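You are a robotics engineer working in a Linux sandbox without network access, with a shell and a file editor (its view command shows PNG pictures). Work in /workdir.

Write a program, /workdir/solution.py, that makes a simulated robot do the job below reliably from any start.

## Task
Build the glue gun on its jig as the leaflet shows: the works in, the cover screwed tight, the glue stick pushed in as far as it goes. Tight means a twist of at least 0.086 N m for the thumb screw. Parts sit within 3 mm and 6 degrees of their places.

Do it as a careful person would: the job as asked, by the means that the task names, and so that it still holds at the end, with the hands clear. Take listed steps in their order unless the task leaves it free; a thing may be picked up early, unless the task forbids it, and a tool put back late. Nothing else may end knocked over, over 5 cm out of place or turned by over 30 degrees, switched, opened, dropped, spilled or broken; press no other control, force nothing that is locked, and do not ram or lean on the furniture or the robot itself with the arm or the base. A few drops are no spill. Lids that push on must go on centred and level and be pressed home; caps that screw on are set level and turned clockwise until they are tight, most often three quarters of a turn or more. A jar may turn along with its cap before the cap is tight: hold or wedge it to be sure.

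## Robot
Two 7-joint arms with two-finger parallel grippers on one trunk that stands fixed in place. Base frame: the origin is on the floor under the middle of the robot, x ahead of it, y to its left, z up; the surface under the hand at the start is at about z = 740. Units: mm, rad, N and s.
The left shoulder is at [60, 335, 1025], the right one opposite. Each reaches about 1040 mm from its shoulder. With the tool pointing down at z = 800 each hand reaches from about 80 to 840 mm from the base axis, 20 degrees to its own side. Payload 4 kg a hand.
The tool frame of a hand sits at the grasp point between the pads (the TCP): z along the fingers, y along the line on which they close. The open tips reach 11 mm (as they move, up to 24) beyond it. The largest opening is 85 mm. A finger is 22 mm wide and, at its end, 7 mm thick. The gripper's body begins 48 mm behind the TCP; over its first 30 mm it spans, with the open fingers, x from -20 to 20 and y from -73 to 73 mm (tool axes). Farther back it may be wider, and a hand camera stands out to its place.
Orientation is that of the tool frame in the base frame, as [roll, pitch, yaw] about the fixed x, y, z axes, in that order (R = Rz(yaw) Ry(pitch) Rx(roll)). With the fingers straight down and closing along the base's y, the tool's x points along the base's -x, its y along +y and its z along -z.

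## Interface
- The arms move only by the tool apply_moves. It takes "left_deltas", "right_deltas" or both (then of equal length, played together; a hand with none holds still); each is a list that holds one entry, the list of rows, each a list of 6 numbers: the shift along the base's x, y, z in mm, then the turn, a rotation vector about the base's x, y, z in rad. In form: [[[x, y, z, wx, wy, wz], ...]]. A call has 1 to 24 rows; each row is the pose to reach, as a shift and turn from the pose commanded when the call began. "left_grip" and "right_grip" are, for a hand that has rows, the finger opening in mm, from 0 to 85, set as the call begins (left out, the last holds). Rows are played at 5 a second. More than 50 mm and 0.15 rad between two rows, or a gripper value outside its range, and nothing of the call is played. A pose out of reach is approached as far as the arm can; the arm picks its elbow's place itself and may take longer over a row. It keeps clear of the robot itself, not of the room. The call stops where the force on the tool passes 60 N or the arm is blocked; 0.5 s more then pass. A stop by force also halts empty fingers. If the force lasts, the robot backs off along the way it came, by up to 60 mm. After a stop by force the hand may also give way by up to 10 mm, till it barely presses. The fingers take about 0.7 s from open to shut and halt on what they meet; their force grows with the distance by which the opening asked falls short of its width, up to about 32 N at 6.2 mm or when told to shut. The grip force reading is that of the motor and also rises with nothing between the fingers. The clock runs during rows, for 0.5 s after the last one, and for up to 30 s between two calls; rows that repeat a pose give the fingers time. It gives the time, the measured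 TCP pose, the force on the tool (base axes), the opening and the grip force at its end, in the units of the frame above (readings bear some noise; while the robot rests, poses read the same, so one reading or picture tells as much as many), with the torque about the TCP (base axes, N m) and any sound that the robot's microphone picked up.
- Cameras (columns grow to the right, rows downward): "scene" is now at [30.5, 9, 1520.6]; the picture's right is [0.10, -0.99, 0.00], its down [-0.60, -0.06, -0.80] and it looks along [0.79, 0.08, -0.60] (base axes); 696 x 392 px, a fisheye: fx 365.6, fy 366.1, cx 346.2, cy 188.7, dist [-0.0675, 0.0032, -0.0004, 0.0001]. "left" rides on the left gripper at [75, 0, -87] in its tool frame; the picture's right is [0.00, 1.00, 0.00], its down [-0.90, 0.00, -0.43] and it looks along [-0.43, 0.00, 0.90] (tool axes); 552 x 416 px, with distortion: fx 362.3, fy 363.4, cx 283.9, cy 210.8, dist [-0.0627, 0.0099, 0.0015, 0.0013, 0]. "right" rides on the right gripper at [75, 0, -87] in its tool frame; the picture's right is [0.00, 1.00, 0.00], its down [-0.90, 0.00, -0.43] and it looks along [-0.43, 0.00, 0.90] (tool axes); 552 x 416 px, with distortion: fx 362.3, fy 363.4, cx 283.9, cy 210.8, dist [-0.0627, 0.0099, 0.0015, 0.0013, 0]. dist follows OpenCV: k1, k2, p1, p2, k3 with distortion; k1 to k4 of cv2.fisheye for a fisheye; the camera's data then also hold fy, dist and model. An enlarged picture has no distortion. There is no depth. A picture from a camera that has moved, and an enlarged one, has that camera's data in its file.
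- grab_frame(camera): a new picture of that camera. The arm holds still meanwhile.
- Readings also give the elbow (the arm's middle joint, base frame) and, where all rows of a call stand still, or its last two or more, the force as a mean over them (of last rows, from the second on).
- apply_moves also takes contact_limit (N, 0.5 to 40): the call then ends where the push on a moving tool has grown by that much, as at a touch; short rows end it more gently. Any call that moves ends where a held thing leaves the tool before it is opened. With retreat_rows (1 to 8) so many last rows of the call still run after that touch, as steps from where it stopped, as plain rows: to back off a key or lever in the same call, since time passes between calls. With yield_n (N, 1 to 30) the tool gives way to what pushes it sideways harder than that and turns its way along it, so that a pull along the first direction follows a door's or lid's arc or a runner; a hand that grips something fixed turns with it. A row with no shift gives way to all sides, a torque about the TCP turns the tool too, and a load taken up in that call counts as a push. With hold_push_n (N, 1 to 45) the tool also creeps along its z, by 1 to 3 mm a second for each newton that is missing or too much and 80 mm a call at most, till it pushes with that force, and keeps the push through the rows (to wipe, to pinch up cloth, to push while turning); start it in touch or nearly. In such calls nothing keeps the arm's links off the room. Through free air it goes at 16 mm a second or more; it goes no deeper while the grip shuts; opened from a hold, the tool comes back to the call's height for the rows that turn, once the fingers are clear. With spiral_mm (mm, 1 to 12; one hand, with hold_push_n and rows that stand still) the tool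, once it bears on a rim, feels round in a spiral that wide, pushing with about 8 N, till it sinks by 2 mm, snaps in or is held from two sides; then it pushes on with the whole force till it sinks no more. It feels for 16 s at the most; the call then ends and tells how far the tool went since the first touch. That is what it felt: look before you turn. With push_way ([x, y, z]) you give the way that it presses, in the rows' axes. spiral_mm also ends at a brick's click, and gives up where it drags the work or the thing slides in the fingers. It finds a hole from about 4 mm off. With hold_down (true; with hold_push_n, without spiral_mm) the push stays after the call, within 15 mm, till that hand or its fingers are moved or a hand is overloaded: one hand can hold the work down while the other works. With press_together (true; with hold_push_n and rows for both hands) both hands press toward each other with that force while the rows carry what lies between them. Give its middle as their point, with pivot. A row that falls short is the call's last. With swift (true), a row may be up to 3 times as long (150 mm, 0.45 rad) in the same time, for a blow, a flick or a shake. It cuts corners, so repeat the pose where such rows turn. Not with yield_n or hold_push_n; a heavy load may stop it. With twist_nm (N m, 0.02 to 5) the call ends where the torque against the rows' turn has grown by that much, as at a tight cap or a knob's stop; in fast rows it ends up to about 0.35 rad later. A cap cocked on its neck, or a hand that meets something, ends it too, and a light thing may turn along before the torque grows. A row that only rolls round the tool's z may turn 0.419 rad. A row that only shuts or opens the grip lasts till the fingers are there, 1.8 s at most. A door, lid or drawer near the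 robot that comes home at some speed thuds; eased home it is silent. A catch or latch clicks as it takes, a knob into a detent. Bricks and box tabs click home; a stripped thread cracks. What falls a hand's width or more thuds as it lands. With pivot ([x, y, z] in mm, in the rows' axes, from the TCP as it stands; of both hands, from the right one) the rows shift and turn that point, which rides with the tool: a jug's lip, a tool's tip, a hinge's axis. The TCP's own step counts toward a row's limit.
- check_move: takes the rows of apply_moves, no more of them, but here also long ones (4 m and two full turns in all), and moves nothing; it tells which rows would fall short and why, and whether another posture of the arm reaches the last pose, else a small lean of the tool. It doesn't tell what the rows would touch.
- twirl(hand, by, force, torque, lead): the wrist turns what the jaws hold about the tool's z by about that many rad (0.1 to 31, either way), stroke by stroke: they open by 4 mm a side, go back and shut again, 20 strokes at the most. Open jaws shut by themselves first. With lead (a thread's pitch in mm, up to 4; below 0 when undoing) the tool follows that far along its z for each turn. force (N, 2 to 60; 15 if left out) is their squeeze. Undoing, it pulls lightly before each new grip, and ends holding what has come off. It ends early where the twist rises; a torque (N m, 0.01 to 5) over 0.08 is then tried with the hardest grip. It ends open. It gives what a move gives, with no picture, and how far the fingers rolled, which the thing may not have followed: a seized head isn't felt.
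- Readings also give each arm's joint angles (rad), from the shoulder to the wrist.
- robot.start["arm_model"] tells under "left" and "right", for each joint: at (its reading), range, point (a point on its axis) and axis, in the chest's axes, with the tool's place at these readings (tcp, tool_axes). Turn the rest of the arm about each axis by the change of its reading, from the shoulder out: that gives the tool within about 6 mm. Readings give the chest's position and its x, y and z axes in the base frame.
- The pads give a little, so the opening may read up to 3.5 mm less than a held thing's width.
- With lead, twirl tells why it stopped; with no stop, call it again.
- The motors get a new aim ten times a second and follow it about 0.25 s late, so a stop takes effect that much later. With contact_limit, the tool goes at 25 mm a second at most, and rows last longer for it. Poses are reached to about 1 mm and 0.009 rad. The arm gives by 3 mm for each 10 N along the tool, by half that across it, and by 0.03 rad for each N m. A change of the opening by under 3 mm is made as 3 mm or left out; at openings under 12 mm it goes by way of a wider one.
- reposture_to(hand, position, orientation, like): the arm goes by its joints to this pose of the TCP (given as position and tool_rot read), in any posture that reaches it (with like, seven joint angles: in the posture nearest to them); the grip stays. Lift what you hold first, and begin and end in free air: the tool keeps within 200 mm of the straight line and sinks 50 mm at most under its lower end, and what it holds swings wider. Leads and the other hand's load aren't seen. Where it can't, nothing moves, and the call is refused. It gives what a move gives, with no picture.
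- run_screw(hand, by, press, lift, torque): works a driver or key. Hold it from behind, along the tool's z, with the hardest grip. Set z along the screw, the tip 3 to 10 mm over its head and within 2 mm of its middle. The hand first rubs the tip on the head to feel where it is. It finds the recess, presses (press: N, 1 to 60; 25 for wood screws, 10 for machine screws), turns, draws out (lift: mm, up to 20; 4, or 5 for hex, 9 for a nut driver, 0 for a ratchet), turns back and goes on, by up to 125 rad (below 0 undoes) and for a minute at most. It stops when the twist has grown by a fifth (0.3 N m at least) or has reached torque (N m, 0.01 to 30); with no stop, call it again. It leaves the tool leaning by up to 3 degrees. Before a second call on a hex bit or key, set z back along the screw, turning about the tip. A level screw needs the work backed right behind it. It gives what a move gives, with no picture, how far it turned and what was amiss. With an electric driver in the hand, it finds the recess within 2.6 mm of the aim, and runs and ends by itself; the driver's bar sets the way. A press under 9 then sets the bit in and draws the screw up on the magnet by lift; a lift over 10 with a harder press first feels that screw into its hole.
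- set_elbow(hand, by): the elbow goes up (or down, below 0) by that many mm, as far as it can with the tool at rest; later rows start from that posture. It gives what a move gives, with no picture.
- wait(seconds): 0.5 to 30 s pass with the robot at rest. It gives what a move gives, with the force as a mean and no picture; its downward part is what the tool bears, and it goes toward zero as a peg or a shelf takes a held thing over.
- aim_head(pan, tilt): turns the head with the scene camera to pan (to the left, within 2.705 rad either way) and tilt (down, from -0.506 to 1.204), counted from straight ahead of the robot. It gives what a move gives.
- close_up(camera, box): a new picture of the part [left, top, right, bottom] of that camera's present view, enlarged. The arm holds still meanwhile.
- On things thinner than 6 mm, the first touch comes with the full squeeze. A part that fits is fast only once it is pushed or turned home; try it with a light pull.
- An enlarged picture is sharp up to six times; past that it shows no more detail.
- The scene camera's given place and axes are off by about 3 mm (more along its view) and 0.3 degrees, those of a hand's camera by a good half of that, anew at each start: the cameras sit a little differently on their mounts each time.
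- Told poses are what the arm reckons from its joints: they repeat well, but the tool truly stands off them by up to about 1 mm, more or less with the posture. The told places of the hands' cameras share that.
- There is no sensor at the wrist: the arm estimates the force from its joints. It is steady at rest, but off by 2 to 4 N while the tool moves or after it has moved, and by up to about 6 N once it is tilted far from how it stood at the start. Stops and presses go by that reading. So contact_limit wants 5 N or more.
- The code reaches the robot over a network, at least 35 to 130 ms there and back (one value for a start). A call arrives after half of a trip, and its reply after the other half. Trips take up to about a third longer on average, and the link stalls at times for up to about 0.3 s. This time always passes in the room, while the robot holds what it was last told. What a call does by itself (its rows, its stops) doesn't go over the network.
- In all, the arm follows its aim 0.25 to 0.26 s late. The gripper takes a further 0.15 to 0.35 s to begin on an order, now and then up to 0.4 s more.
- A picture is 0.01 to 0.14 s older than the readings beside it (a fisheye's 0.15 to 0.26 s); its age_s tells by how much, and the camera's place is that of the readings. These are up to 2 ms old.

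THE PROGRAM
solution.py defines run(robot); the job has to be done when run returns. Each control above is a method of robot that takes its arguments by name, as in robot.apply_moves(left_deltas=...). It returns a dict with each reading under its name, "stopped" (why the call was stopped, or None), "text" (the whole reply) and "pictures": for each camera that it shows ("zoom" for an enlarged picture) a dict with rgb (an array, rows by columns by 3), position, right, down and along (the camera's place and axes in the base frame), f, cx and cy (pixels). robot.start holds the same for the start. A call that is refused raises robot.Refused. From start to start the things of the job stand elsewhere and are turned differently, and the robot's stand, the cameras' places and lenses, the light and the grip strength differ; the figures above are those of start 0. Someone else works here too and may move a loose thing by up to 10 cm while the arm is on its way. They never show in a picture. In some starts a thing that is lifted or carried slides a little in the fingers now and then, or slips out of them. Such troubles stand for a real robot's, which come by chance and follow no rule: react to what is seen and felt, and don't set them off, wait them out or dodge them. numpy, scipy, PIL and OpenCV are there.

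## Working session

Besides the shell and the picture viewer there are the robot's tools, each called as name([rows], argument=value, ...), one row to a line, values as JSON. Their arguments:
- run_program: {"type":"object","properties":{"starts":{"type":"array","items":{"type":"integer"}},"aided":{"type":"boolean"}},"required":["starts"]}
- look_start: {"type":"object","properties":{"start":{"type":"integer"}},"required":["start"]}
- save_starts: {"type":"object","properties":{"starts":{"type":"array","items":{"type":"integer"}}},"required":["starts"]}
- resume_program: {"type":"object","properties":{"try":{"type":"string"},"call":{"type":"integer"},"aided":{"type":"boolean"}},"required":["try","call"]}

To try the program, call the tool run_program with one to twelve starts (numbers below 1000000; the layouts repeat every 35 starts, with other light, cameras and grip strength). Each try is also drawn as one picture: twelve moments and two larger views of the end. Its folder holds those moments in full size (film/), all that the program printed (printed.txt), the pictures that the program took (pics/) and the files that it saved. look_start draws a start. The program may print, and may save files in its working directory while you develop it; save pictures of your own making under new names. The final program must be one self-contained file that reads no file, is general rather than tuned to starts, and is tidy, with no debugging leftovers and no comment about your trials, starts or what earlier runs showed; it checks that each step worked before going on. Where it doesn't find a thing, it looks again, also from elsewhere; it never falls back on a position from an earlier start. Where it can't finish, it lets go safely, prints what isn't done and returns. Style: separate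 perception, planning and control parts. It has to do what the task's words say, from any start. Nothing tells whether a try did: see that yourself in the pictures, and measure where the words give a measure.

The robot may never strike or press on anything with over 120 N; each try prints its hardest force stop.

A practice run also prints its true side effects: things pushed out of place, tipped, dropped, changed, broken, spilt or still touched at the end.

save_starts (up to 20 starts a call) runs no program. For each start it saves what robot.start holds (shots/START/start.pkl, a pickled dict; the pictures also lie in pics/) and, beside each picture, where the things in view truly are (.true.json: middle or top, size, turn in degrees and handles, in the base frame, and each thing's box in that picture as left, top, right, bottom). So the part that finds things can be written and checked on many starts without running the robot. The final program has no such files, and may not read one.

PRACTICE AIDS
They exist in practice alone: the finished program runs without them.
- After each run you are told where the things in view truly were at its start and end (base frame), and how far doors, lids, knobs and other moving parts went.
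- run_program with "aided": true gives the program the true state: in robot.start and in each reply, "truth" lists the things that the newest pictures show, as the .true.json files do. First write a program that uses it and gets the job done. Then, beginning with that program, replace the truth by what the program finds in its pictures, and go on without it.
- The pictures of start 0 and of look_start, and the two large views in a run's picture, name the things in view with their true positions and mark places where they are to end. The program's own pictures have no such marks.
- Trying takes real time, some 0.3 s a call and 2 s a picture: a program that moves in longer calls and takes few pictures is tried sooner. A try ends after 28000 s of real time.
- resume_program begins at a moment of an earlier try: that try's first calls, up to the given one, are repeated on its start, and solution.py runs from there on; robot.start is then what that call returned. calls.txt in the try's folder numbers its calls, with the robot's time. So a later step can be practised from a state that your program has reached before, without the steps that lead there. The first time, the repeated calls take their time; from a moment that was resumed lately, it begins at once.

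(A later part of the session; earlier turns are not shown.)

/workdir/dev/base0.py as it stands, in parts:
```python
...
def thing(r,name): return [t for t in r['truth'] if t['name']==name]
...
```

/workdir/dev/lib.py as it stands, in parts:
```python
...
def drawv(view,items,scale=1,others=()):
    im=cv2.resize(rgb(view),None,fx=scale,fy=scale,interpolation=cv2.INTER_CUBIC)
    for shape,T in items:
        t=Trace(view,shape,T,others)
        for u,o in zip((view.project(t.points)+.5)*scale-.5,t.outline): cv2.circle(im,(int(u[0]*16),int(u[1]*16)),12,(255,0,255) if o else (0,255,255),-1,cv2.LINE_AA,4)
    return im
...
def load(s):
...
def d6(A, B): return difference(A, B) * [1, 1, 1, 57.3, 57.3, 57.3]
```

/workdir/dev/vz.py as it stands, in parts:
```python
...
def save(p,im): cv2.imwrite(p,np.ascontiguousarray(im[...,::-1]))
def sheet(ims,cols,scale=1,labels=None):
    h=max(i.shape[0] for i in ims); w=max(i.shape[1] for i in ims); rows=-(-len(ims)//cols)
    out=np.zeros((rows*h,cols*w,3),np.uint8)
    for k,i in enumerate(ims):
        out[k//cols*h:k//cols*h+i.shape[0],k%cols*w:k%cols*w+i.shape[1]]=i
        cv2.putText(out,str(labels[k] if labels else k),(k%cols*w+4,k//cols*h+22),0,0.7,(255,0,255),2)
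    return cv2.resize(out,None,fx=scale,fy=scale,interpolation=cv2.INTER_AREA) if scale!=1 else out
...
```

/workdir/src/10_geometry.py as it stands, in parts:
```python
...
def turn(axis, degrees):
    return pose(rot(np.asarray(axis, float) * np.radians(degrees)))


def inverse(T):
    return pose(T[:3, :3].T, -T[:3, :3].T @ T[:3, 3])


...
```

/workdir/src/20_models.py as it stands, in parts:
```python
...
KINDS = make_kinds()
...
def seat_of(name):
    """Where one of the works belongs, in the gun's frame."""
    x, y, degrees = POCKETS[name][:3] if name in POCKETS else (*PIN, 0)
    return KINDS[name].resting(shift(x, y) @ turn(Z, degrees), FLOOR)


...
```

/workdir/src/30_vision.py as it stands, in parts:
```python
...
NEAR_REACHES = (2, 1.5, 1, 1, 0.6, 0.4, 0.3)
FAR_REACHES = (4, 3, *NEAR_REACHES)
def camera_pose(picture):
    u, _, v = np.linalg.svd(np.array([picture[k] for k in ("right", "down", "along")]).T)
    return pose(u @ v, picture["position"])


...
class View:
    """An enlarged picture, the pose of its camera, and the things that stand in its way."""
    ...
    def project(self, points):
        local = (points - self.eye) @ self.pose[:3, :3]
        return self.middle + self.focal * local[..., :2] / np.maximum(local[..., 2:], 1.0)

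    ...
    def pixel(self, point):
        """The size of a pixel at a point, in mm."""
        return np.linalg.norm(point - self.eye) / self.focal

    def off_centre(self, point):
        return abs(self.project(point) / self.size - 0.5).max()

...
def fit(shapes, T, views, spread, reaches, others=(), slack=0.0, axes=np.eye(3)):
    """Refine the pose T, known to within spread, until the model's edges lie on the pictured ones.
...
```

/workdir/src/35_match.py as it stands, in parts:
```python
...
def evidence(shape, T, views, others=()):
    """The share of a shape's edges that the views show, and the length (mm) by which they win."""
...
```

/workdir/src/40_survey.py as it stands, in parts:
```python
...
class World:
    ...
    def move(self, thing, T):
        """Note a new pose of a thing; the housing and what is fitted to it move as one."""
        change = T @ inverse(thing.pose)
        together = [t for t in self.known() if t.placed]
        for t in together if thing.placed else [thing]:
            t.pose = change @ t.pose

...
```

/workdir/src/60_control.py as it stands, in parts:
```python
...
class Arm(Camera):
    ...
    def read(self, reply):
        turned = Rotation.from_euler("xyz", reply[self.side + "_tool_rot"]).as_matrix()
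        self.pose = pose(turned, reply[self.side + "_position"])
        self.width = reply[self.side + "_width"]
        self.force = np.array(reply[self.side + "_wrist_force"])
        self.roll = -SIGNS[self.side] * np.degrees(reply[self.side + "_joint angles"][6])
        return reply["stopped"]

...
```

```bash
cd /workdir && for s in 2 6 0; do echo "--- $s"; sed -n '/== the trigger/,$p' runs/032_start$s/log.txt | cut -c1-200 | head -32; done
```

```text
--- 2
 410 c249 == the trigger
 417 c253   measure trigger True (0.65 0.54 False) at [468.8  24.3 747.6] moved [ 0.4  1.  -1.4] up (-0.02 0.05 1.00) (n41 n42)
 417 c253  plan trigger (left 13.00 final 2.67 8 5) 0.7s
 427 c258  pick ((0.68 95.45) (0.34 0.31)) width 12.50
 434 c261   held ((0.37 12.99) (0.38 14.99)) [-0.3 -0.3 -0.1 -0.  -0.6 -0.9] n43
 434 c261   anchor housing (0.78 398.28) [0.3 0.  0. ] 
 439 c263   lower 0.14 xy [ 0.2  0.   0.1 -0.1  0.2] F [-0.4 -0.1  3.6]
 448 c270   measure trigger True (0.58 0.51 True) at [637.7 -31.8 764.7] moved [ 0.  -1.9 -1.3] up (-0.00 0.05 1.00) (n44 n45)
 448 c270   anchor housing (0.66 743.81) [-0.4  0.2 -0. ] 
 448 c270   error trigger ([ 0.1 -0.1 -0.1] 6.21)
 448 c270  plan trigger (left 13.00 final 4.79 7 5) 0.1s
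 465 c275  pick ((0.71 103.78) (0.44 0.10)) width 12.50
 466 c277   held ((0.36 11.11) (0.38 15.25)) [-0.2 -0.2 -0.1  0.   0.  -0.7] n46
 466 c277   anchor housing (0.78 436.61) [ 0.1 -0.3 -0. ] 
 471 c279   lower -0.44 xy [ 0.4  0.4  0.  -0.3  0.2] F [1.8 1.1 4.2]
 480 c286   measure trigger True (0.61 0.55 False) at [637.5 -31.5 764.7] moved [-0.1 -1.8 -0.6] up (-0.00 0.05 1.00) (n47 n48)
 480 c286   anchor housing (0.69 807.76) [-0.2  0.3 -0. ] 
 480 c286   error trigger ([ 0.   0.2 -0.1] 6.06)
 480 c286  plan trigger (left 13.00 final 4.79 7 5) 0.1s
 491 c291  pick ((0.70 100.76) (0.55 0.09)) width 12.50
 493 c293   held ((0.34 7.38) (0.39 15.70)) [ 0.2 -0.4 -0.1 -0.  -0.4 -0.4] n49
 493 c293   anchor housing (0.78 414.53) [-0.  -0.1  0.1] 
 497 c295   lower 0.33 xy [ 0.2  0.2  0.   0.1 -0.2] F [-0.8  1.8  6.1]
 506 c302   measure trigger True (0.65 0.59 False) at [637.6 -31.5 764.6] moved [ 0.5 -1.8 -1.6] up (-0.00 0.05 1.00) (n50 n51)
 506 c302   anchor housing (0.74 905.21) [-0.1  0.3 -0. ] 
 506 c302   error trigger ([ 0.2  0.  -0.3] 5.69)
 506 c302  plan trigger (left 13.00 final 6.16 2 1) 0.1s
 518 c307  pick ((0.69 99.08) (0.49 0.18)) width 12.10
 519 c309   held ((0.35 10.25) (0.49 37.06)) [ -3.   -0.7   2.3   0.  -14.1  -1.5] n52
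 519 c309   anchor housing (0.77 385.84) [ 0.2 -0.3 -0. ] 
 519 c309  LAY DOWN 12.10
 526 c311   lower -8.25 xy [-0.2 -0.3  0.1  0.  -0. ] F [-0.3 -0.8  0. ]
--- 6
 274 c170 == the trigger
 282 c174   measure trigger True (0.57 0.56 True) at [510.9 240.3 747.6] moved [ 0.4  0.6 -1.4] up (-0.02 0.05 1.00) (n32 n33)
 282 c174  plan trigger (left 13.00 final 2.67 8 5) 0.7s
 296 c179  pick ((0.65 87.54) (0.58 0.18)) width 12.00
 304 c182   held ((0.37 13.18) (0.40 17.86)) [-0.2 -0.1 -0.2 -0.  -0.4 -0.6] n34
 304 c182   anchor housing (0.75 418.37) [0.1 0.4 0. ] 
 308 c184   lower -0.12 xy [0.  0.1 0.1 0.  0.1] F [-1.3 -0.2  4.1]
 317 c191   measure trigger True (0.64 0.67 False) at [687.8  70.1 764.8] moved [ 0.3 -1.4 -1. ] up (-0.01 0.05 1.00) (n35 n36)
 317 c191   anchor housing (0.72 878.92) [-0.1  0.2  0. ] 
 317 c191   error trigger ([-0.   0.1  0. ] 5.33)
 317 c191  plan trigger (left 13.00 final 6.67 7 5) 0.1s
 328 c196  pick ((0.67 93.14) (0.32 0.13)) width 12.50
 329 c198   held ((0.34 7.86) (0.44 25.17)) [  0.9  -0.1  -2.3  -0.3 -19.   -1.1] n37
 329 c198   anchor housing (0.75 431.80) [0.  0.1 0. ] 
 329 c198  LAY DOWN 12.50
 336 c200   lower -8.70 xy [ 0.  -0.2 -0.  -0.  -0. ] F [-1.7 -1.3  0.6]
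 345 c207   measure trigger True (0.64 0.64 False) at [429.6  -1.7 747.4] moved [-0.4 -1.6  1.3] up (-0.02 0.05 1.00) (n38 n39)
 345 c207  plan trigger (left 13.00 final 2.67 8 5) 0.1s
 355 c212  pick ((0.67 93.70) (0.65 0.35)) width 12.00
 358 c214   held ((0.34 7.61) (0.44 26.67)) [ -2.8  -0.4   3.8  -0.4 -11.3  -1.9] n40
 358 c214   anchor housing (0.74 437.65) [-0.  -0.1  0. ] 
 358 c214  LAY DOWN 12.00
 364 c216   lower -8.98 xy [-0.1  0.1 -0.   0.1 -0.1] F [-1.3  1.   2. ]
 376 c223   measure trigger True (0.72 0.49 False) at [425.5  -1.9 747.7] moved [-4.4 -2.   4.9] up (-0.03 0.05 1.00) (n41 n42)
 376 c223  plan trigger (left 13.00 final 2.67 8 5) 0.1s
 385 c228  pick ((0.67 93.18) (0.39 0.25)) width 12.00
 387 c230   held ((0.34 8.72) (0.45 27.35)) [ -3.2  -0.4   3.9  -0.5 -12.1  -1.6] n43
 387 c230   anchor housing (0.74 423.13) [-0.1  0.3  0. ] 
 387 c230  LAY DOWN 12.00
 394 c232   lower -8.10 xy [-0.1 -0.2  0.  -0.   0. ] F [-0.4 -0.9  0.7]
 406 c239   measure trigger True (0.60 0.50 True) at [425.4  -2.1 748. ] moved [-4.5 -1.9  4. ] up (-0.02 0.05 1.00) (n44 n45)
 406 c239  plan trigger (left 13.00 final 2.92 8 5) 0.1s
--- 0
 535 c347 == the trigger
 543 c351   measure trigger True (0.65 0.70 False) at [534.4 192.7 747.7] moved [-0.9  0.8 -1.3] up (-0.02 0.05 1.00) (n48 n49)
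 543 c351  plan trigger (right 13.00 final 5.36 7 5) 0.7s
 561 c358  pick ((0.66 72.66) (0.21 0.26)) width 13.60
 563 c359    ! apply_moves stopped in row 9 (right hand): the held thing left the tool; the commanded pose is now the measured one ()
 563 c359   TRAVEL SHORT right [-68.7  84.4  26.1  -0.8   0.2 -32.4] goal [704.1 -25.  821.1] [693.6  -9.4  73.3  26.1] roll -38.67
 563 c359  LAY DOWN 0.00
 571 c378 find_parts ((trigger 102 [614. 109. 749.]) (charging module 85 [576. 304. 745.]) (cell 139 [516.  65. 749.]) (screw 1 54 [ 545. -279.  748.]) (screw 2 51 [ 592. -245.  761.]) (screw 3 24 [ 7
 571 c385 find_parts ((stick 59 [ 580. -218.  768.]))  ()
 590 c389   measure trigger True (0.53 0.84 True) at [613.  109.4 747.9] moved [-0.6  0.8 -1.1] up (-0.01 0.05 -1.00) (n50 n51)
 590 c389  plan trigger (left 56.60 stage 55.58 35 55) 2.6s
 619 c396  pick ((0.61 74.50) (0.90 0.77)) width 55.90
 624 c398   held ((0.62 70.79) (0.68 84.61)) [-0.5 -0.4  0.4 -0.6  0.9 -0.5] n52
 628 c400   lower 0.38 xy [ 0.2 -0.5  0.2 -0.1  0.1] F [ 1.3 -1.2  3.8]
 639 c407   measure trigger True (0.61 0.90 False) at [390.2  -0.7 748.2] moved [-0.  -0.3 -1.3] up (0.99 0.12 -0.05) (n53 n54)
 639 c407  plan trigger (left 56.60 stage 30.19 52 40) 2.5s
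 655 c413  pick ((0.65 86.16) (0.88 0.54)) width 56.40
 662 c416   held ((0.68 82.18) (0.69 84.66)) [ 0.7 -0.2  0.2 -0.1 -0.6  0.5] n55
 665 c418   lower -0.42 xy [0.3 0.3 0.2 0.2 0.1] F [ 0.3 -1.9  2.6]
 677 c425   measure trigger True (0.65 0.78 False) at [387.5  -0.7 747.9] moved [-2.7 -1.1 -0.7] up (-0.02 0.05 1.00) (n56 n57)
 677 c425  plan trigger (left 13.00 final 3.81 18 15) 0.1s
 687 c430  pick ((0.62 78.54) (0.47 0.03)) width 14.50
 691 c432   held ((0.29 -1.05) (0.30 0.81)) [ 0.6  0.   0.1  0.  -0.3  0.5] n58
 691 c432   anchor housing (0.70 405.57) [-0.3  0.   0.1] 
 696 c434   lower -1.07 xy [ 0.6 -0.1  0.2  0.   0.1] F [0.1 0.6 5.7]
 705 c441   measure trigger True (0.56 0.63 True) at [688.  -30.6 765. ] moved [ 0.1 -2.8  0.1] up (-0.02 0.05 1.00) (n59 n60)
 705 c441   anchor housing (0.64 757.59) [-0.  -1.  -0.7] 
 705 c441   error trigger ([-0.1  0.2  0.3] 7.51)
 705 c441  plan trigger (left 13.00 final 7.54 18 15) 0.1s
 724 c447  PICK FAILED ((0.59 70.38) (0.26 0.20)) width 20.40
 730 c451   measure trigger True (0.63 0.55 False) at [688.4 -30.8 764.9] moved [ 0.4 -0.2 -0.1] up (-0.02 0.05 1.00) (n61 n62)
 730 c451   anchor housing (0.70 913.98) [ 0.3 -0.4 -0. ] 
```

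```bash
cd /workdir && cat dev/vz.py | head -40; ls runs/032_start14 | head -20; cat > dev/sh.py <<'E'
import sys, cv2, numpy as np
# usage: sh.py out cols run:n,n,n run:n ...
out, cols = sys.argv[1], int(sys.argv[2]); ims = []
for spec in sys.argv[3:]:
    run, ns = spec.split(":")
    for n in ns.split(","):
        im = cv2.imread("runs/%s/n%03d.jpg" % (run, int(n)))
        ims.append(cv2.resize(im, (552, 417)) if im.shape[:2] != (417, 552) else im)
while len(ims) % cols: ims.append(ims[0] * 0)
cv2.imwrite("tmp/%s.png" % out, np.vstack([np.hstack(ims[i:i + cols]) for i in range(0, len(ims), cols)]))
E
python dev/sh.py a 3 032_start14:46,48,49 032_start2:43,44,52
```

```text
import numpy as np, cv2, pickle
from scipy.spatial.transform import Rotation as Rot
def rv(v): return Rot.from_rotvec(v).as_matrix()
def lg(R): return Rot.from_matrix(R).as_rotvec()
def project(pic,P):
    q=(np.asarray(P,float)-pic['position'])@np.array([pic['right'],pic['down'],pic['along']]).T
    x,y=q[...,0]/q[...,2],q[...,1]/q[...,2]
    if pic.get('model')=='radial':
        k1,k2,p1,p2,k3=pic['dist']; r2=x*x+y*y; k=1+r2*(k1+r2*(k2+r2*k3))
        x,y=x*k+2*p1*x*y+p2*(r2+2*x*x),y*k+p1*(r2+2*y*y)+2*p2*x*y
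    elif pic.get('model')=='fisheye':
        r=np.hypot(x,y)+1e-12; t=np.arctan(r); k=pic['dist']; s=t*(1+k[0]*t**2+k[1]*t**4+k[2]*t**6+k[3]*t**8)/r; x,y=x*s,y*s
    return np.stack([pic['cx']+pic['f']*x,pic['cy']+pic.get('fy',pic['f'])*y],-1)
def rect(pic,O,ex,ey,w,h,res):
    """image col along ex, row along -ey; O = centre"""
    u,v=np.meshgrid((np.arange(w)-w/2)*res,(h/2-np.arange(h))*res)
    P=np.array(O,float)+u[...,None]*np.array(ex)+v[...,None]*np.array(ey)
    m=project(pic,P).astype(np.float32)
    return cv2.remap(pic['rgb'],m[...,0],m[...,1],cv2.INTER_CUBIC)
def save(p,im): cv2.imwrite(p,np.ascontiguousarray(im[...,::-1]))
def sheet(ims,cols,scale=1,labels=None):
    h=max(i.shape[0] for i in ims); w=max(i.shape[1] for i in ims); rows=-(-len(ims)//cols)
    out=np.zeros((rows*h,cols*w,3),np.uint8)
    for k,i in enumerate(ims):
        out[k//cols*h:k//cols*h+i.shape[0],k%cols*w:k%cols*w+i.shape[1]]=i
        cv2.putText(out,str(labels[k] if labels else k),(k%cols*w+4,k//cols*h+22),0,0.7,(255,0,255),2)
    return cv2.resize(out,None,fx=scale,fy=scale,interpolation=cv2.INTER_AREA) if scale!=1 else out
def grid(im,cx,cy,res,step=10,col=(0,0,255)):
    im=im.copy(); h,w=im.shape[:2]; ov=im.copy()
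    for x in np.arange(np.ceil((cx-w/2*res)/step)*step,cx+w/2*res,step):
        u=int(round((x-cx)/res+w/2)); cv2.line(ov,(u,0),(u,h),col,1); cv2.putText(im,f'{x:.0f}',(u+2,12),0,0.45,(255,0,255),1); cv2.putText(ov,f'{x:.0f}',(u+2,12),0,0.45,(255,0,255),1)
    for y in np.arange(np.ceil((cy-h/2*res)/step)*step,cy+h/2*res,step):
        v=int(round(h/2-(y-cy)/res)); cv2.line(ov,(0,v),(w,v),col,1); cv2.putText(im,f'{y:.0f}',(2,v-2),0,0.45,(255,0,255),1); cv2.putText(ov,f'{y:.0f}',(2,v-2),0,0.45,(255,0,255),1)
    return cv2.addWeighted(im,0.7,ov,0.3,0)
def mosaic(pics,O,ex,ey,w,h,res):
    acc=np.zeros((h,w,3),np.uint8); best=np.full((h,w),1e9)
    u,v=np.meshgrid((np.arange(w)-w/2)*res,(h/2-np.arange(h))*res)
    P=np.array(O,float)+u[...,None]*np.array(ex)+v[...,None]*np.array(ey)
    for p in pics:
        m=project(p,P).astype(np.float32); im=cv2.remap(p['rgb'],m[...,0],m[...,1],cv2.INTER_CUBIC)
calls.txt
film
film.png
log.txt
n000.jpg
n001.jpg
n002.jpg
n003.jpg
n004.jpg
n005.jpg
n006.jpg
n007.jpg
n008.jpg
n009.jpg
n010.jpg
n011.jpg
n012.jpg
n013.jpg
n014.jpg
n015.jpg
```

View /workdir/tmp/a.png

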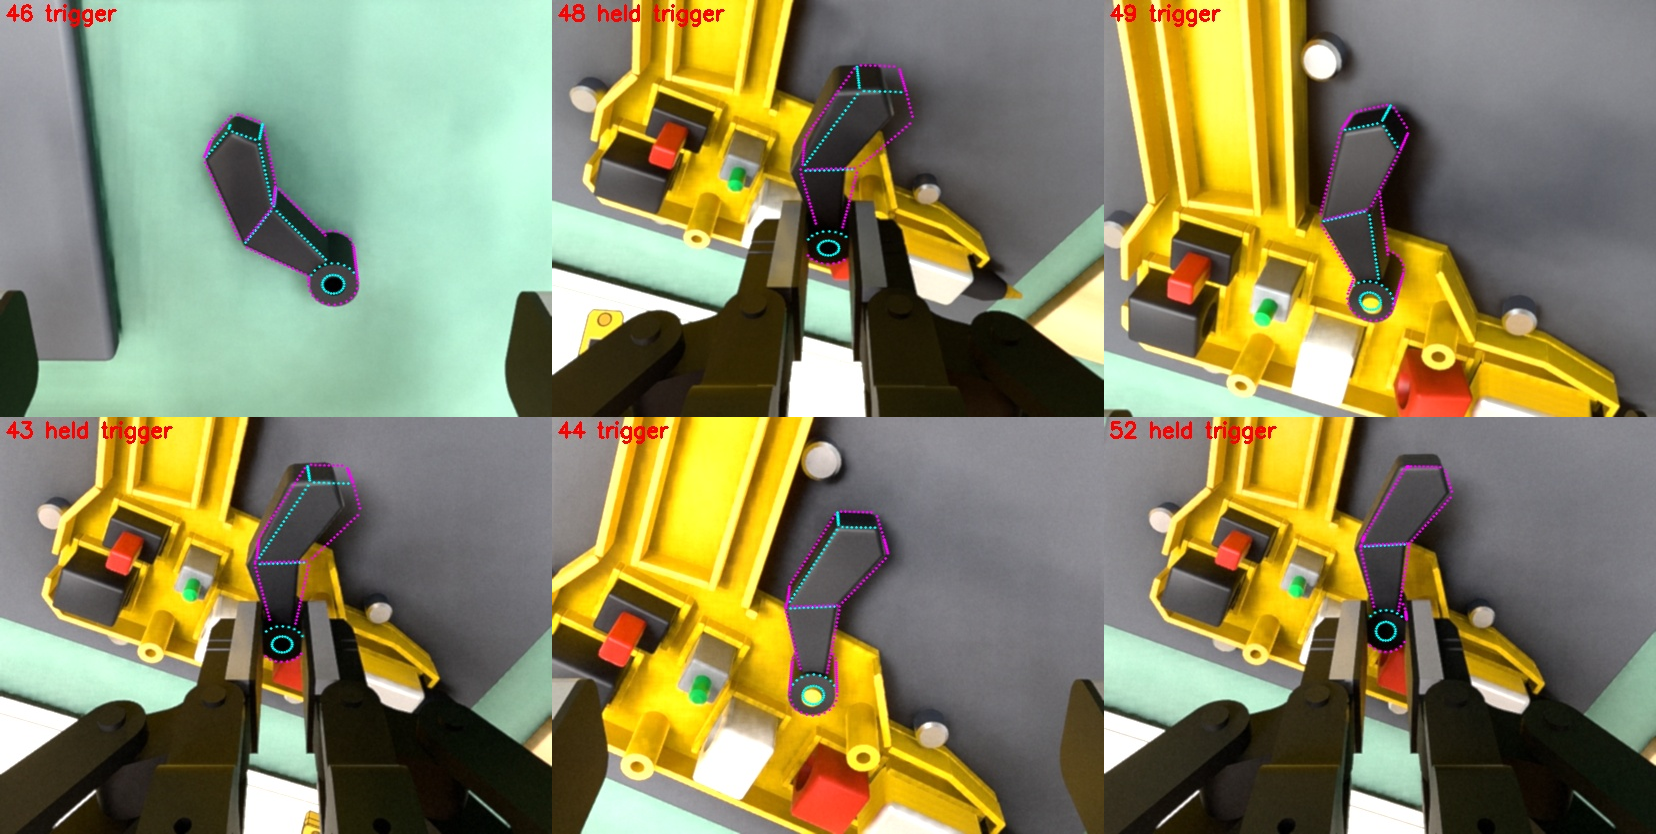

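```bash
cd /workdir && sed -n '305,309p' runs/032_start14/calls.txt | cut -c1-330; python dev/sh.py a 3 032_start14:5,13,14,18,20,21,26,30,55; ls runs/032_start14/film
```

```text
305 490.3 s close_up
306 492.7 s apply_moves
307 493.5 s apply_moves
308 494.6 s apply_moves
309 495.9 s apply_moves
00_0s.png
01_24s.png
02_68s.png
03_104s.png
04_136s.png
05_176s.png
06_220s.png
07_276s.png
08_351s.png
09_490s.png
10_607s.png
11_734s.png
```

View /workdir/tmp/a.png

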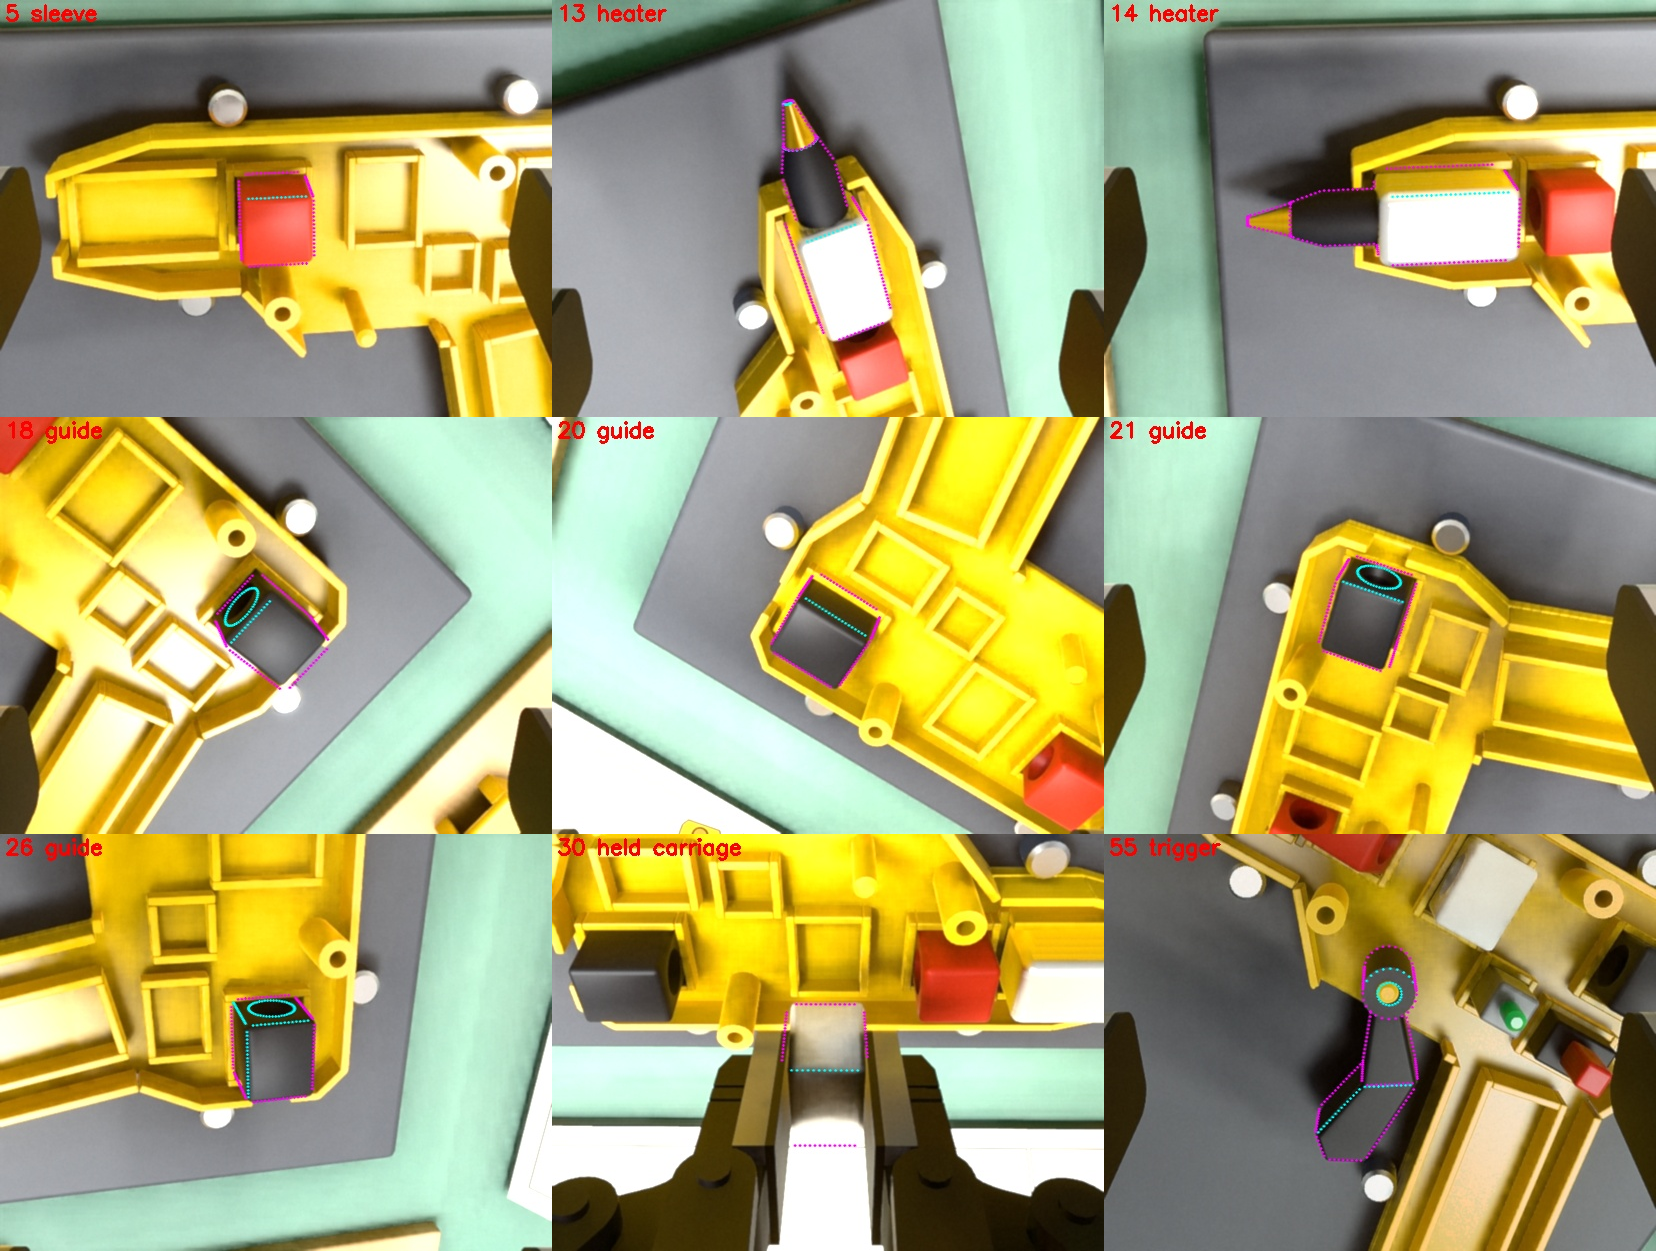

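```bash
cd /workdir && python -c "
import cv2
im=cv2.imread('runs/032_start14/film.png'); print(im.shape)
" && python dev/sh.py a 3 032_start14:6,34,35,39,40,50; ls runs/032_start14/pics | wc -l; ls runs/032_start14/pics | head; du -sh runs/032_start14; df -h . | tail -1
```

```text
(1000, 1280, 3)
330
000_left.json
000_left.png
000_right.json
000_right.png
000_scene.json
000_scene.png
004_zoom.json
004_zoom.png
006_zoom.json
006_zoom.png
67M	runs/032_start14
/dev/vda        252G  2.9G   79G   4% /
```

View /workdir/tmp/a.png

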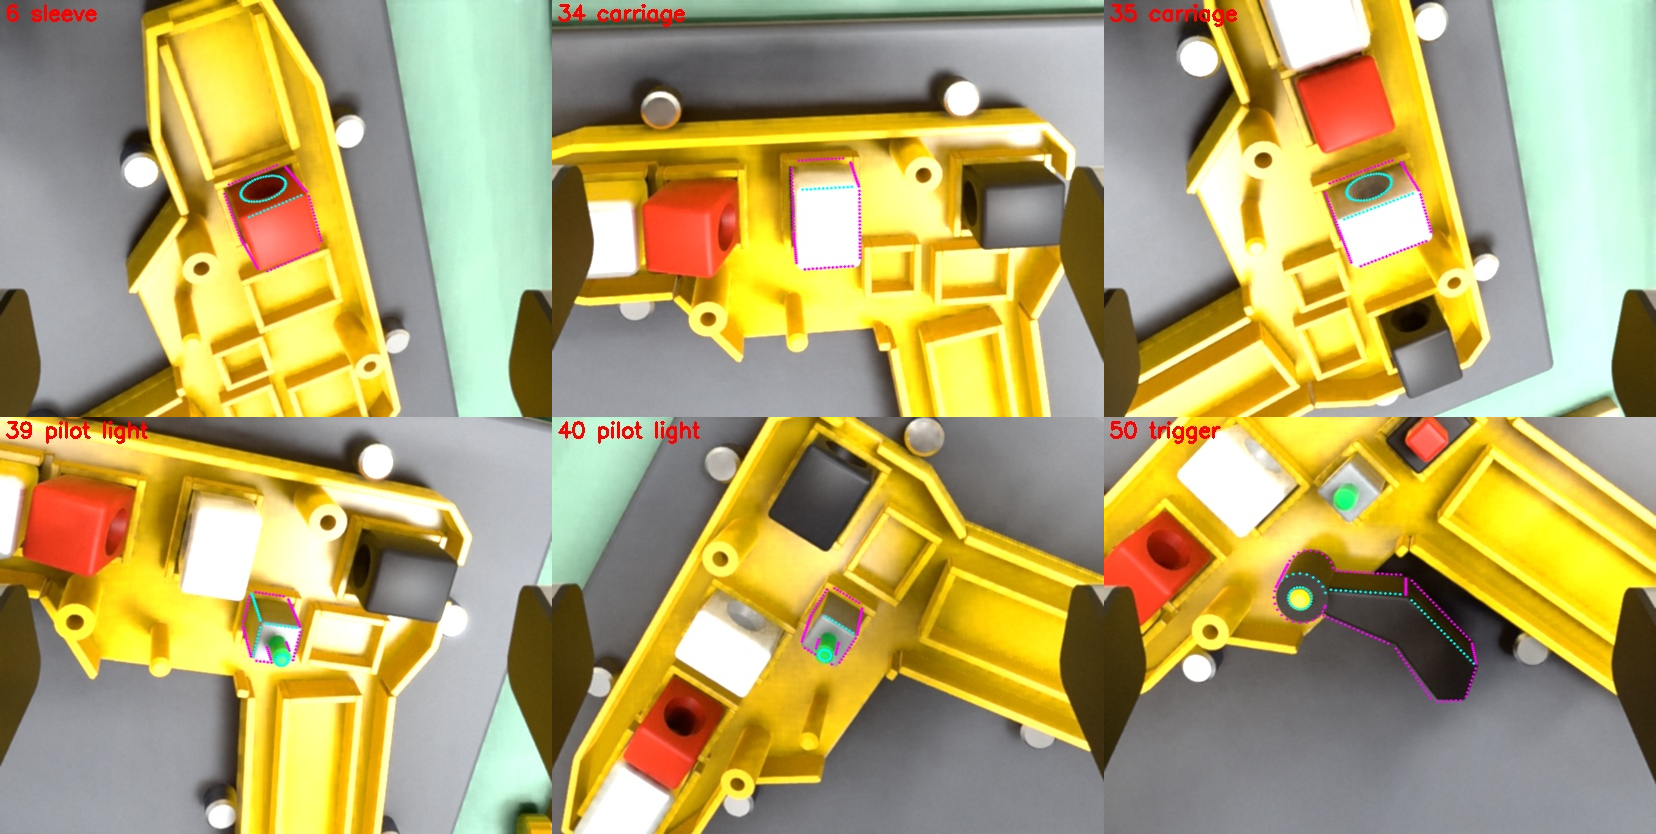

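```bash
cd /workdir && cat dev/lib.py; cat runs/032_start14/pics/082_zoom.json | head -c 700; ls runs/032_start14/*.pkl; ls runs/032_start14/pics | sed -n '60,120p' | grep png | tr '\n' ' '
```

```text
import glob,pickle,sys,time,os
for _f in sorted(glob.glob('/workdir/src/*.py')): exec(compile(open(_f).read(),_f,'exec'))
sys.path.insert(0,"/workdir/dev"); import vz
np.set_printoptions(precision=3,suppress=True,linewidth=160)
def toolpose(p): return pose(Rotation.from_euler('xyz',p['rpy']).as_matrix(),p['tcp'])
def rgb(view): return (np.clip(view.light,0,1)**(1/2.2)*255).astype(np.uint8)
def drawv(view,items,scale=1,others=()):
    im=cv2.resize(rgb(view),None,fx=scale,fy=scale,interpolation=cv2.INTER_CUBIC)
    for shape,T in items:
        t=Trace(view,shape,T,others)
        for u,o in zip((view.project(t.points)+.5)*scale-.5,t.outline): cv2.circle(im,(int(u[0]*16),int(u[1]*16)),12,(255,0,255) if o else (0,255,255),-1,cv2.LINE_AA,4)
    return im
TN = {"sleeve": "red stick sleeve", "carriage": "white feed carriage", "guide": "black stick guide", "heater": "heater", "pilot light": "pilot light module", "switch": "power switch",
      "trigger": "glue gun trigger", "cell": "battery cell", "screw": "thumb screw", "stick": "long glue stick", "charging module": "charging module", "housing": "glue gun housing", "cover": "glue gun cover"}
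def mkview(r,gain=1):
    P=r['pose']; v=View(dict(right=P[:3,0],down=P[:3,1],along=P[:3,2],position=P[:3,3],f=r['focal'],cx=r['middle'][0],cy=r['middle'][1],rgb=cv2.imdecode(r['png'],1)),np.eye(4),gain)
    if r['cam']!='scene' and r['tag']!='cal': v.blockers=[(finger_shape(round(r['width'])),r['hand'],.5)]
    v.tag,v.cam,v.centre=r['tag'],r['cam'],r.get('centre'); return v
def datafiles(): return {int(f.split('_start')[1].split('/')[0]):f for f in sorted(glob.glob('/workdir/runs/*/data.pkl'))}
def load(s):
    d=pickle.load(open(datafiles()[s],'rb'))
    if s==19:
        from_=pickle.load(open('/workdir/data/fix19.pkl','rb'))
        for r in d['views']:
            if r['cam']=='left' and r['tag']!='cal': r['pose']=r['hand']@from_@inverse(r['hand'])@r['pose']
    g={}; w=mkview(d['views'][0]); g['scene']=white_balance(w,np.array([400,0,740.]),(50,300))
    for cam in SIGNS: g[cam]=np.array(TABLE_TONE)/np.median(mkview([r for r in d['views'] if r['cam']==cam and r['tag']=='cal'][1]).light[20:200,230:320].reshape(-1,3),0)
    return [mkview(r,g[r['cam']]) for r in d['views']],d['truth']
def d6(A, B): return difference(A, B) * [1, 1, 1, 57.3, 57.3, 57.3]
runs/032_start14/state122.pkl
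runs/032_start14/state205.pkl
runs/032_start14/state243.pkl
runs/032_start14/state263.pkl
runs/032_start14/state283.pkl
runs/032_start14/state362.pkl
runs/032_start14/state383.pkl
runs/032_start14/state40.pkl
runs/032_start14/state421.pkl
runs/032_start14/state84.pkl
041_zoom.png 042_zoom.png 043_zoom.png 044_zoom.png 047_zoom.png 049_zoom.png 052_zoom.png 053_zoom.png 054_zoom.png 055_zoom.png 056_zoom.png 057_zoom.png 058_zoom.png 059_zoom.png 060_zoom.png 061_zoom.png 062_zoom.png 063_zoom.png 064_zoom.png 065_zoom.png 066_zoom.png 067_zoom.png 068_zoom.png 069_zoom.png 070_zoom.png 073_zoom.png 075_zoom.png 078_zoom.png 084_zoom.png 093_zoom.png 095_zoom.png cat: runs/032_start14/pics/082_zoom.json: No such file or directory
```

```bash
cd /workdir && cat runs/032_start14/pics/084_zoom.json | tr -d ' \n' | head -c 500; echo; cat > dev/r1.py <<'E'
exec(open('/workdir/dev/lib.py').read())
import json
run='/workdir/runs/032_start14'
things,_,arms,_,_=pickle.load(open(run+'/state421.pkl','rb'))
corr,gain=arms['left'][:2]
mount=camera_pose(dict(right=[0,1,0],down=[-.9,0,-.43],along=[-.43,0,.9],position=[75,0,-87]))
seat=things['housing'][0]@seat_of('sleeve'); ims=[];lab=[]
for f in sorted(glob.glob(run+'/pics/*_zoom.json')):
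    p=json.load(open(f)); 
    if p['position'][2]>1300: continue
    p['rgb']=cv2.imread(f[:-4]+'png')[...,::-1]
    hand=camera_pose(p)@inverse(mount); v=View(p,hand@corr@inverse(hand),gain)
    if v.off_centre(seat[:3,3])<.45 and np.linalg.norm(v.eye-seat[:3,3])<300:
        u=v.project(seat[:3,3]); r=int(22/v.pixel(seat[:3,3])); im=drawv(v,[])
        ims.append(cv2.resize(cv2.getRectSubPix(im,(2*r,2*r),tuple(map(float,u))),(240,240),interpolation=cv2.INTER_CUBIC)); lab.append(f[-13:-10])
vz.save('/workdir/tmp/a.png',vz.sheet(ims[:21],7,1,lab)); print(len(ims))
E
OMP_NUM_THREADS=1 python dev/r1.py
```

```text
{"position":[795.3,47.3,923.3],"right":[-0.0057,-1.0,-0.0004],"down":[-0.9652,0.0054,0.2613],"along":[-0.2613,0.0019,-0.9652],"f":625.4,"cx":281.8,"cy":106.3,"age_s":0.048}
35
```

View /workdir/tmp/a.png

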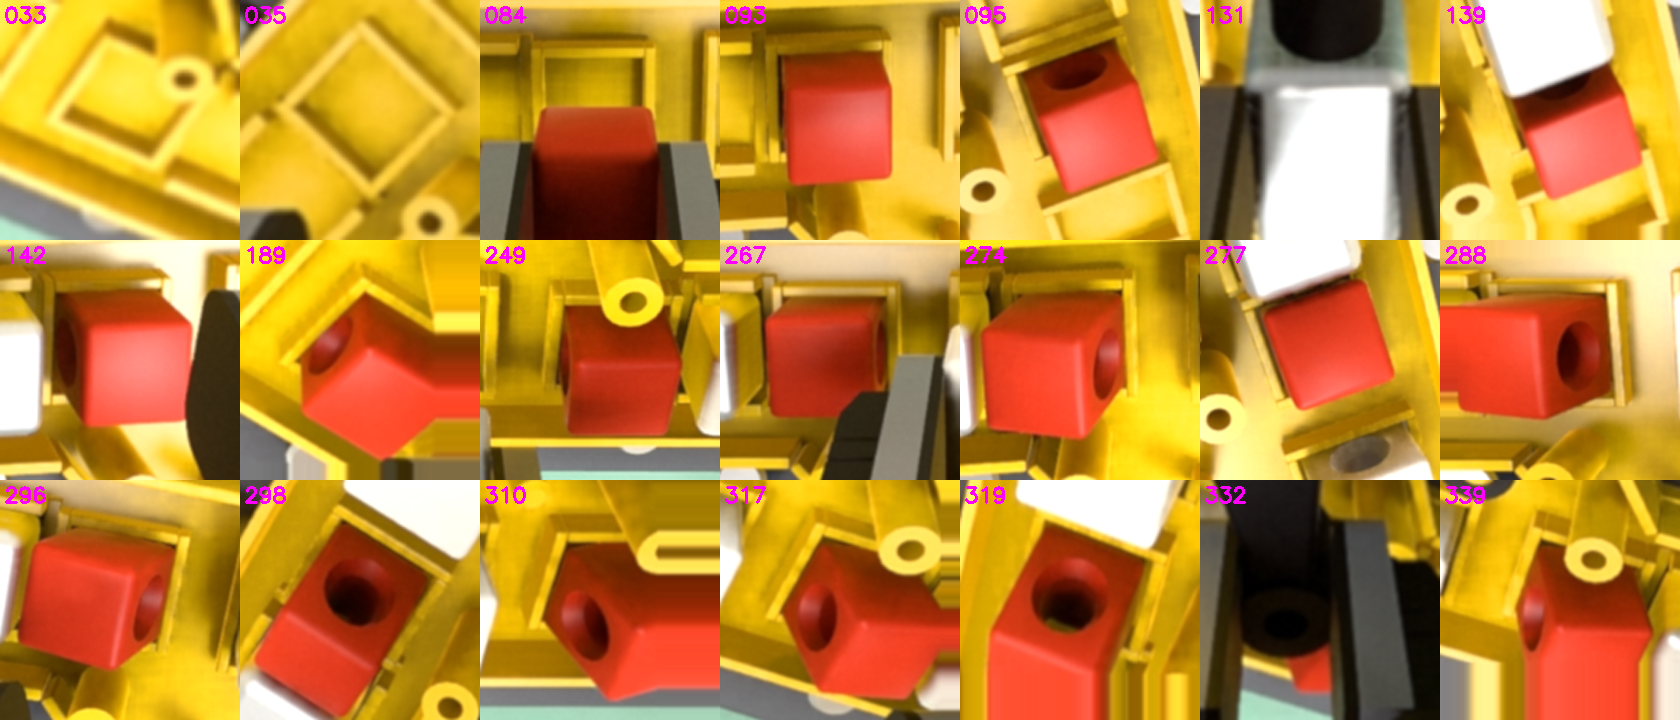

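```bash
cd /workdir && cat > dev/r1.py <<'E'
exec(open('/workdir/dev/lib.py').read())
import json
run='/workdir/runs/032_start14'
things,_,arms,_,_=pickle.load(open(run+'/state421.pkl','rb'))
mount=camera_pose(dict(right=[0,1,0],down=[-.9,0,-.43],along=[-.43,0,.9],position=[75,0,-87]))
gun=things['housing'][0]; K=KINDS['sleeve']; V=[]
for f in sorted(glob.glob(run+'/pics/*_zoom.json')):
    p=json.load(open(f)); 
    if p['position'][2]>1300: continue
    corr,gain=arms['left'][:2]
    p['rgb']=cv2.imread(f[:-4]+'png')[...,::-1]
    hand=camera_pose(p)@inverse(mount); v=View(p,hand@corr@inverse(hand),gain); c=(gun@seat_of('sleeve'))[:3,3]
    if v.off_centre(c)<.47 and np.linalg.norm(v.eye-c)<300:
        G=fit(KINDS['housing'].shape,gun,[v],(2,2,2,.001,.001,.02),FAR_REACHES); seat=G@seat_of('sleeve')
        oth=[(KINDS['housing'].shape,G,-1)]
        r=[]
        for a in (-14,-7,0,7,14):
            T=fit(K.shape,seat@turn(Y,a),[v],(1,.5,1,.02,.1,.02),NEAR_REACHES,oth); r.append((evidence(K.shape,T,[v],oth)[1],T))
        e,T=max(r,key=lambda x:x[0]); print(f[-13:-10],'%.0f'%e,d6(inverse(G)@T,seat_of('sleeve')).round(1))
E
OMP_NUM_THREADS=1 python dev/r1.py
```

```text
033 22 [ 1.4  0.3  0.6  0.8 -6.7 -0.1]
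035 32 [ 2.1 -0.1 -1.  -3.8 14.2  0. ]
084 21 [ 1.5 -0.3 -0.4 -4.  -0.6  0.2]
093 42 [ 1.9 -0.1  0.2 -7.2  0.5 -0.4]
095 38 [ 2.1 -0.4  0.8 -3.4 -7.  -0.6]
131 11 [ 1.8  0.8  0.1 -4.5 -7.1  0.2]
139 33 [ 1.7 -0.3  0.2 -2.8 -0.2 -0.5]
142 52 [ 1.9  0.4  0.3 -1.  -0.1 -0.2]
189 36 [ 1.4 -0.4  0.4 -0.3  0.2  0.3]
249 41 [ 1.4 -0.2  0.5  3.3 -0.1  0.1]
267 33 [ 1.1  0.1  0.6 -2.1 -0.8  0.4]
274 26 [  1.9  -0.6   0.2   1.7 -14.9  -0.2]
277 26 [ 1.1 -0.  -1.2 -5.5  0.2  0.3]
288 32 [  1.5   0.3   0.4   1.7 -14.1  -0.7]
296 24 [ 1.9 -0.7 -0.1  2.1 -0.5 -0.1]
298 33 [ 2.2 -0.4 -1.5 -2.2 -7.  -0.5]
310 14 [ 1.6  0.2  0.2  2.2 14.2  0.3]
317 17 [  1.2  -0.8  -0.2   1.5 -14.1  -0.2]
319 22 [ 1.5 -0.1  0.2 -2.2  7.  -0.5]
332 -6 [ 1.5 -0.3  0.2  1.7 -0.1 -0.1]
339 10 [ 0.7 -0.4  0.   2.1 -6.3 -0.4]
341 32 [  1.5  -0.5   0.2  -2.4 -14.    0.2]
344 15 [ 1.6  0.5  0.5  0.  14.3  0. ]
350 10 [ 1.4 -0.1 -0.   0.4  7.4 -0.2]
352 30 [ 1.6 -0.5  0.  -1.8 -7.   0.1]
354 38 [ 1.2  0.6 -0.2 -0.2 -0.5  1.2]
363 32 [  1.5  -0.6   0.4  -1.8 -14.    0.2]
366 40 [ 0.8 -0.9 -0.2  0.7 -6.2 -0.1]
375 17 [  1.1  -0.   -0.6   0.3 -15.4  -0.1]
377 8 [ 1.8 -0.5 -1.2 -2.4 -0.   0. ]
383 11 [  1.6  -1.   -1.    0.2 -13.9   0.1]
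390 32 [ 2.   0.1 -0.2 -2.5  6.   0.6]
395 35 [  0.6   0.2  -0.    2.4 -13.7  -0. ]
403 26 [  0.6   0.6  -2.2  -2.  -15.   -0.2]
405 36 [  1.7  -0.1   0.1   2.7 -14.5  -0.5]
```

```bash
cd /workdir && cat > dev/r1.py <<'E'
exec(open('/workdir/dev/lib.py').read())
import json
run='/workdir/runs/032_start14'
things,_,arms,_,_=pickle.load(open(run+'/state421.pkl','rb'))
mount=camera_pose(dict(right=[0,1,0],down=[-.9,0,-.43],along=[-.43,0,.9],position=[75,0,-87]))
gun=things['housing'][0]; K=KINDS['sleeve']; ims=[]
print(gun, d6(inverse(gun)@things['sleeve'][0], seat_of('sleeve')))
for n in (93,142,274,405):
    f=run+'/pics/%03d_zoom.json'%n
    p=json.load(open(f)); corr,gain=arms['left'][:2]
    p['rgb']=cv2.imread(f[:-4]+'png')[...,::-1]
    hand=camera_pose(p)@inverse(mount); v=View(p,hand@corr@inverse(hand),gain)
    G=fit(KINDS['housing'].shape,gun,[v],(2,2,.3,.001,.001,.02),FAR_REACHES); seat=G@seat_of('sleeve'); print(d6(G,gun))
    ims.append(drawv(v,[(KINDS['housing'].shape,G),(K.shape,seat)],1.5))
vz.save('/workdir/tmp/a.png',vz.sheet(ims,2))
E
OMP_NUM_THREADS=1 python dev/r1.py
```

```text
[[  0.      0.996  -0.001 740.211]
 [ -0.969  -0.006  -0.001  20.569]
 [  0.001  -0.002   0.991 752.   ]
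 [  0.      0.      0.      1.   ]] [   2.379   -0.      -0.318   -0.      -0.    -179.907]
[ 1.285  1.068 -0.003  0.001 -0.002 -0.203]
[ 1.441  1.02  -0.063 -0.002 -0.006  0.245]
[ 1.489  0.583  0.455 -0.012 -0.002  0.321]
[ 1.627  0.131  0.424 -0.004 -0.004  0.025]
```

```bash
cd /workdir && python - <<'E'
import re
p='src/40_survey.py'; s=open(p).read()
s=s.replace('''        change = T @ inverse(thing.pose)
        together''','''        change = T @ np.linalg.inv(thing.pose)
        together''')
open(p,'w').write(s)
E
cat > dev/r1.py <<'E'
exec(open('/workdir/dev/lib.py').read())
import json
run='/workdir/runs/032_start14'
things,_,arms,_,_=pickle.load(open(run+'/state84.pkl','rb'))
mount=camera_pose(dict(right=[0,1,0],down=[-.9,0,-.43],along=[-.43,0,.9],position=[75,0,-87]))
gun=things['housing'][0]; K=KINDS['sleeve']; V=[]
for f in sorted(glob.glob(run+'/pics/*_zoom.json')):
    p=json.load(open(f)); 
    if p['position'][2]>1300 or int(f[-13:-10])<90: continue
    corr,gain=arms['left'][:2]
    p['rgb']=cv2.imread(f[:-4]+'png')[...,::-1]
    hand=camera_pose(p)@inverse(mount); v=View(p,hand@corr@inverse(hand),gain); c=(gun@seat_of('sleeve'))[:3,3]
    if v.off_centre(c)<.42 and np.linalg.norm(v.eye-c)<300:
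        G=fit(KINDS['housing'].shape,gun,[v],(2,2,2,.001,.001,.02),FAR_REACHES); seat=G@seat_of('sleeve')
        oth=[(KINDS['housing'].shape,G,-1)]
        r=[]
        for a in (-14,-7,0,7,14):
            T=fit(K.shape,seat@turn(Y,a),[v],(1,.5,1,.02,.1,.02),NEAR_REACHES,oth,axes=G[:3,:3]); r.append((evidence(K.shape,T,[v],oth)[1],T))
        e,T=max(r,key=lambda x:x[0]); print(f[-13:-10],'%.0f'%e,d6(inverse(G)@T,seat_of('sleeve')).round(1))
E
OMP_NUM_THREADS=1 python dev/r1.py
```

```text
093 37 [ 0.   0.2 -0.3 -0.2  3.9 -0.3]
095 42 [-0.4 -0.2  0.9 -2.   1.8 -1. ]
131 14 [  0.1   1.1   0.6  -0.9 -14.4  -0.2]
139 31 [-0.   0.1  0.4 -0.7  1.  -0.5]
142 51 [ 0.6  0.4 -0.1 -0.3 -1.  -0. ]
189 35 [0.1 0.1 0.2 0.1 0.1 0. ]
249 42 [ 0.1  0.2  0.9  0.  -0.3  0. ]
267 41 [-0.1  0.1 -0.1 -0.6 -1.1 -0.2]
274 42 [ -1.4  -0.2   1.2   0.8 -16.6   0.1]
277 43 [ -1.4  -0.1   0.5  -3.2 -13.4  -0.7]
288 26 [ -0.2   0.3   0.    1.2 -15.9   0. ]
296 51 [ -1.5  -0.1   0.8   0.9 -17.5   0.2]
298 22 [ 0.4  0.3  0.2  0.4  1.3 -0.2]
317 15 [ -0.4  -0.2  -0.5   0.2 -16.3  -0.2]
319 19 [ 0.5  0.  -0.3 -0.6  5.9 -0.1]
332 -7 [ 0.5  0.2  0.3  0.  -1.3 -0. ]
339 18 [ -1.    0.1   0.6   0.1 -12.6  -0. ]
341 27 [-0.1 -0.2  0.4 -2.4  9.8 -0. ]
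344 15 [ 0.3  0.4  1.3  0.   7.8 -0.1]
352 24 [-0.1 -0.2  0.4 -2.2 11.1  0.3]
354 38 [ 0.4  0.3  0.4  0.1 -4.2 -0.5]
363 26 [-0.1 -0.3  0.4 -2.1 11.   0.4]
366 34 [ 0.2 -0.6  0.7  0.6 -5.3 -0.3]
375 47 [ -1.6   0.6   1.8   0.  -17.9   0.2]
377 6 [ 0.  -0.  -0.1 -0.1 13.3 -0. ]
383 11 [-0.3  0.   0.3  0.  -1.4  0.3]
390 28 [ -1.1   0.1   0.3  -1.5 -12.3  -0.1]
395 36 [ -1.2   0.4   0.1   1.3 -13.7   0. ]
405 35 [ -0.1   0.1   0.2   0.5 -16.3   0.4]
```

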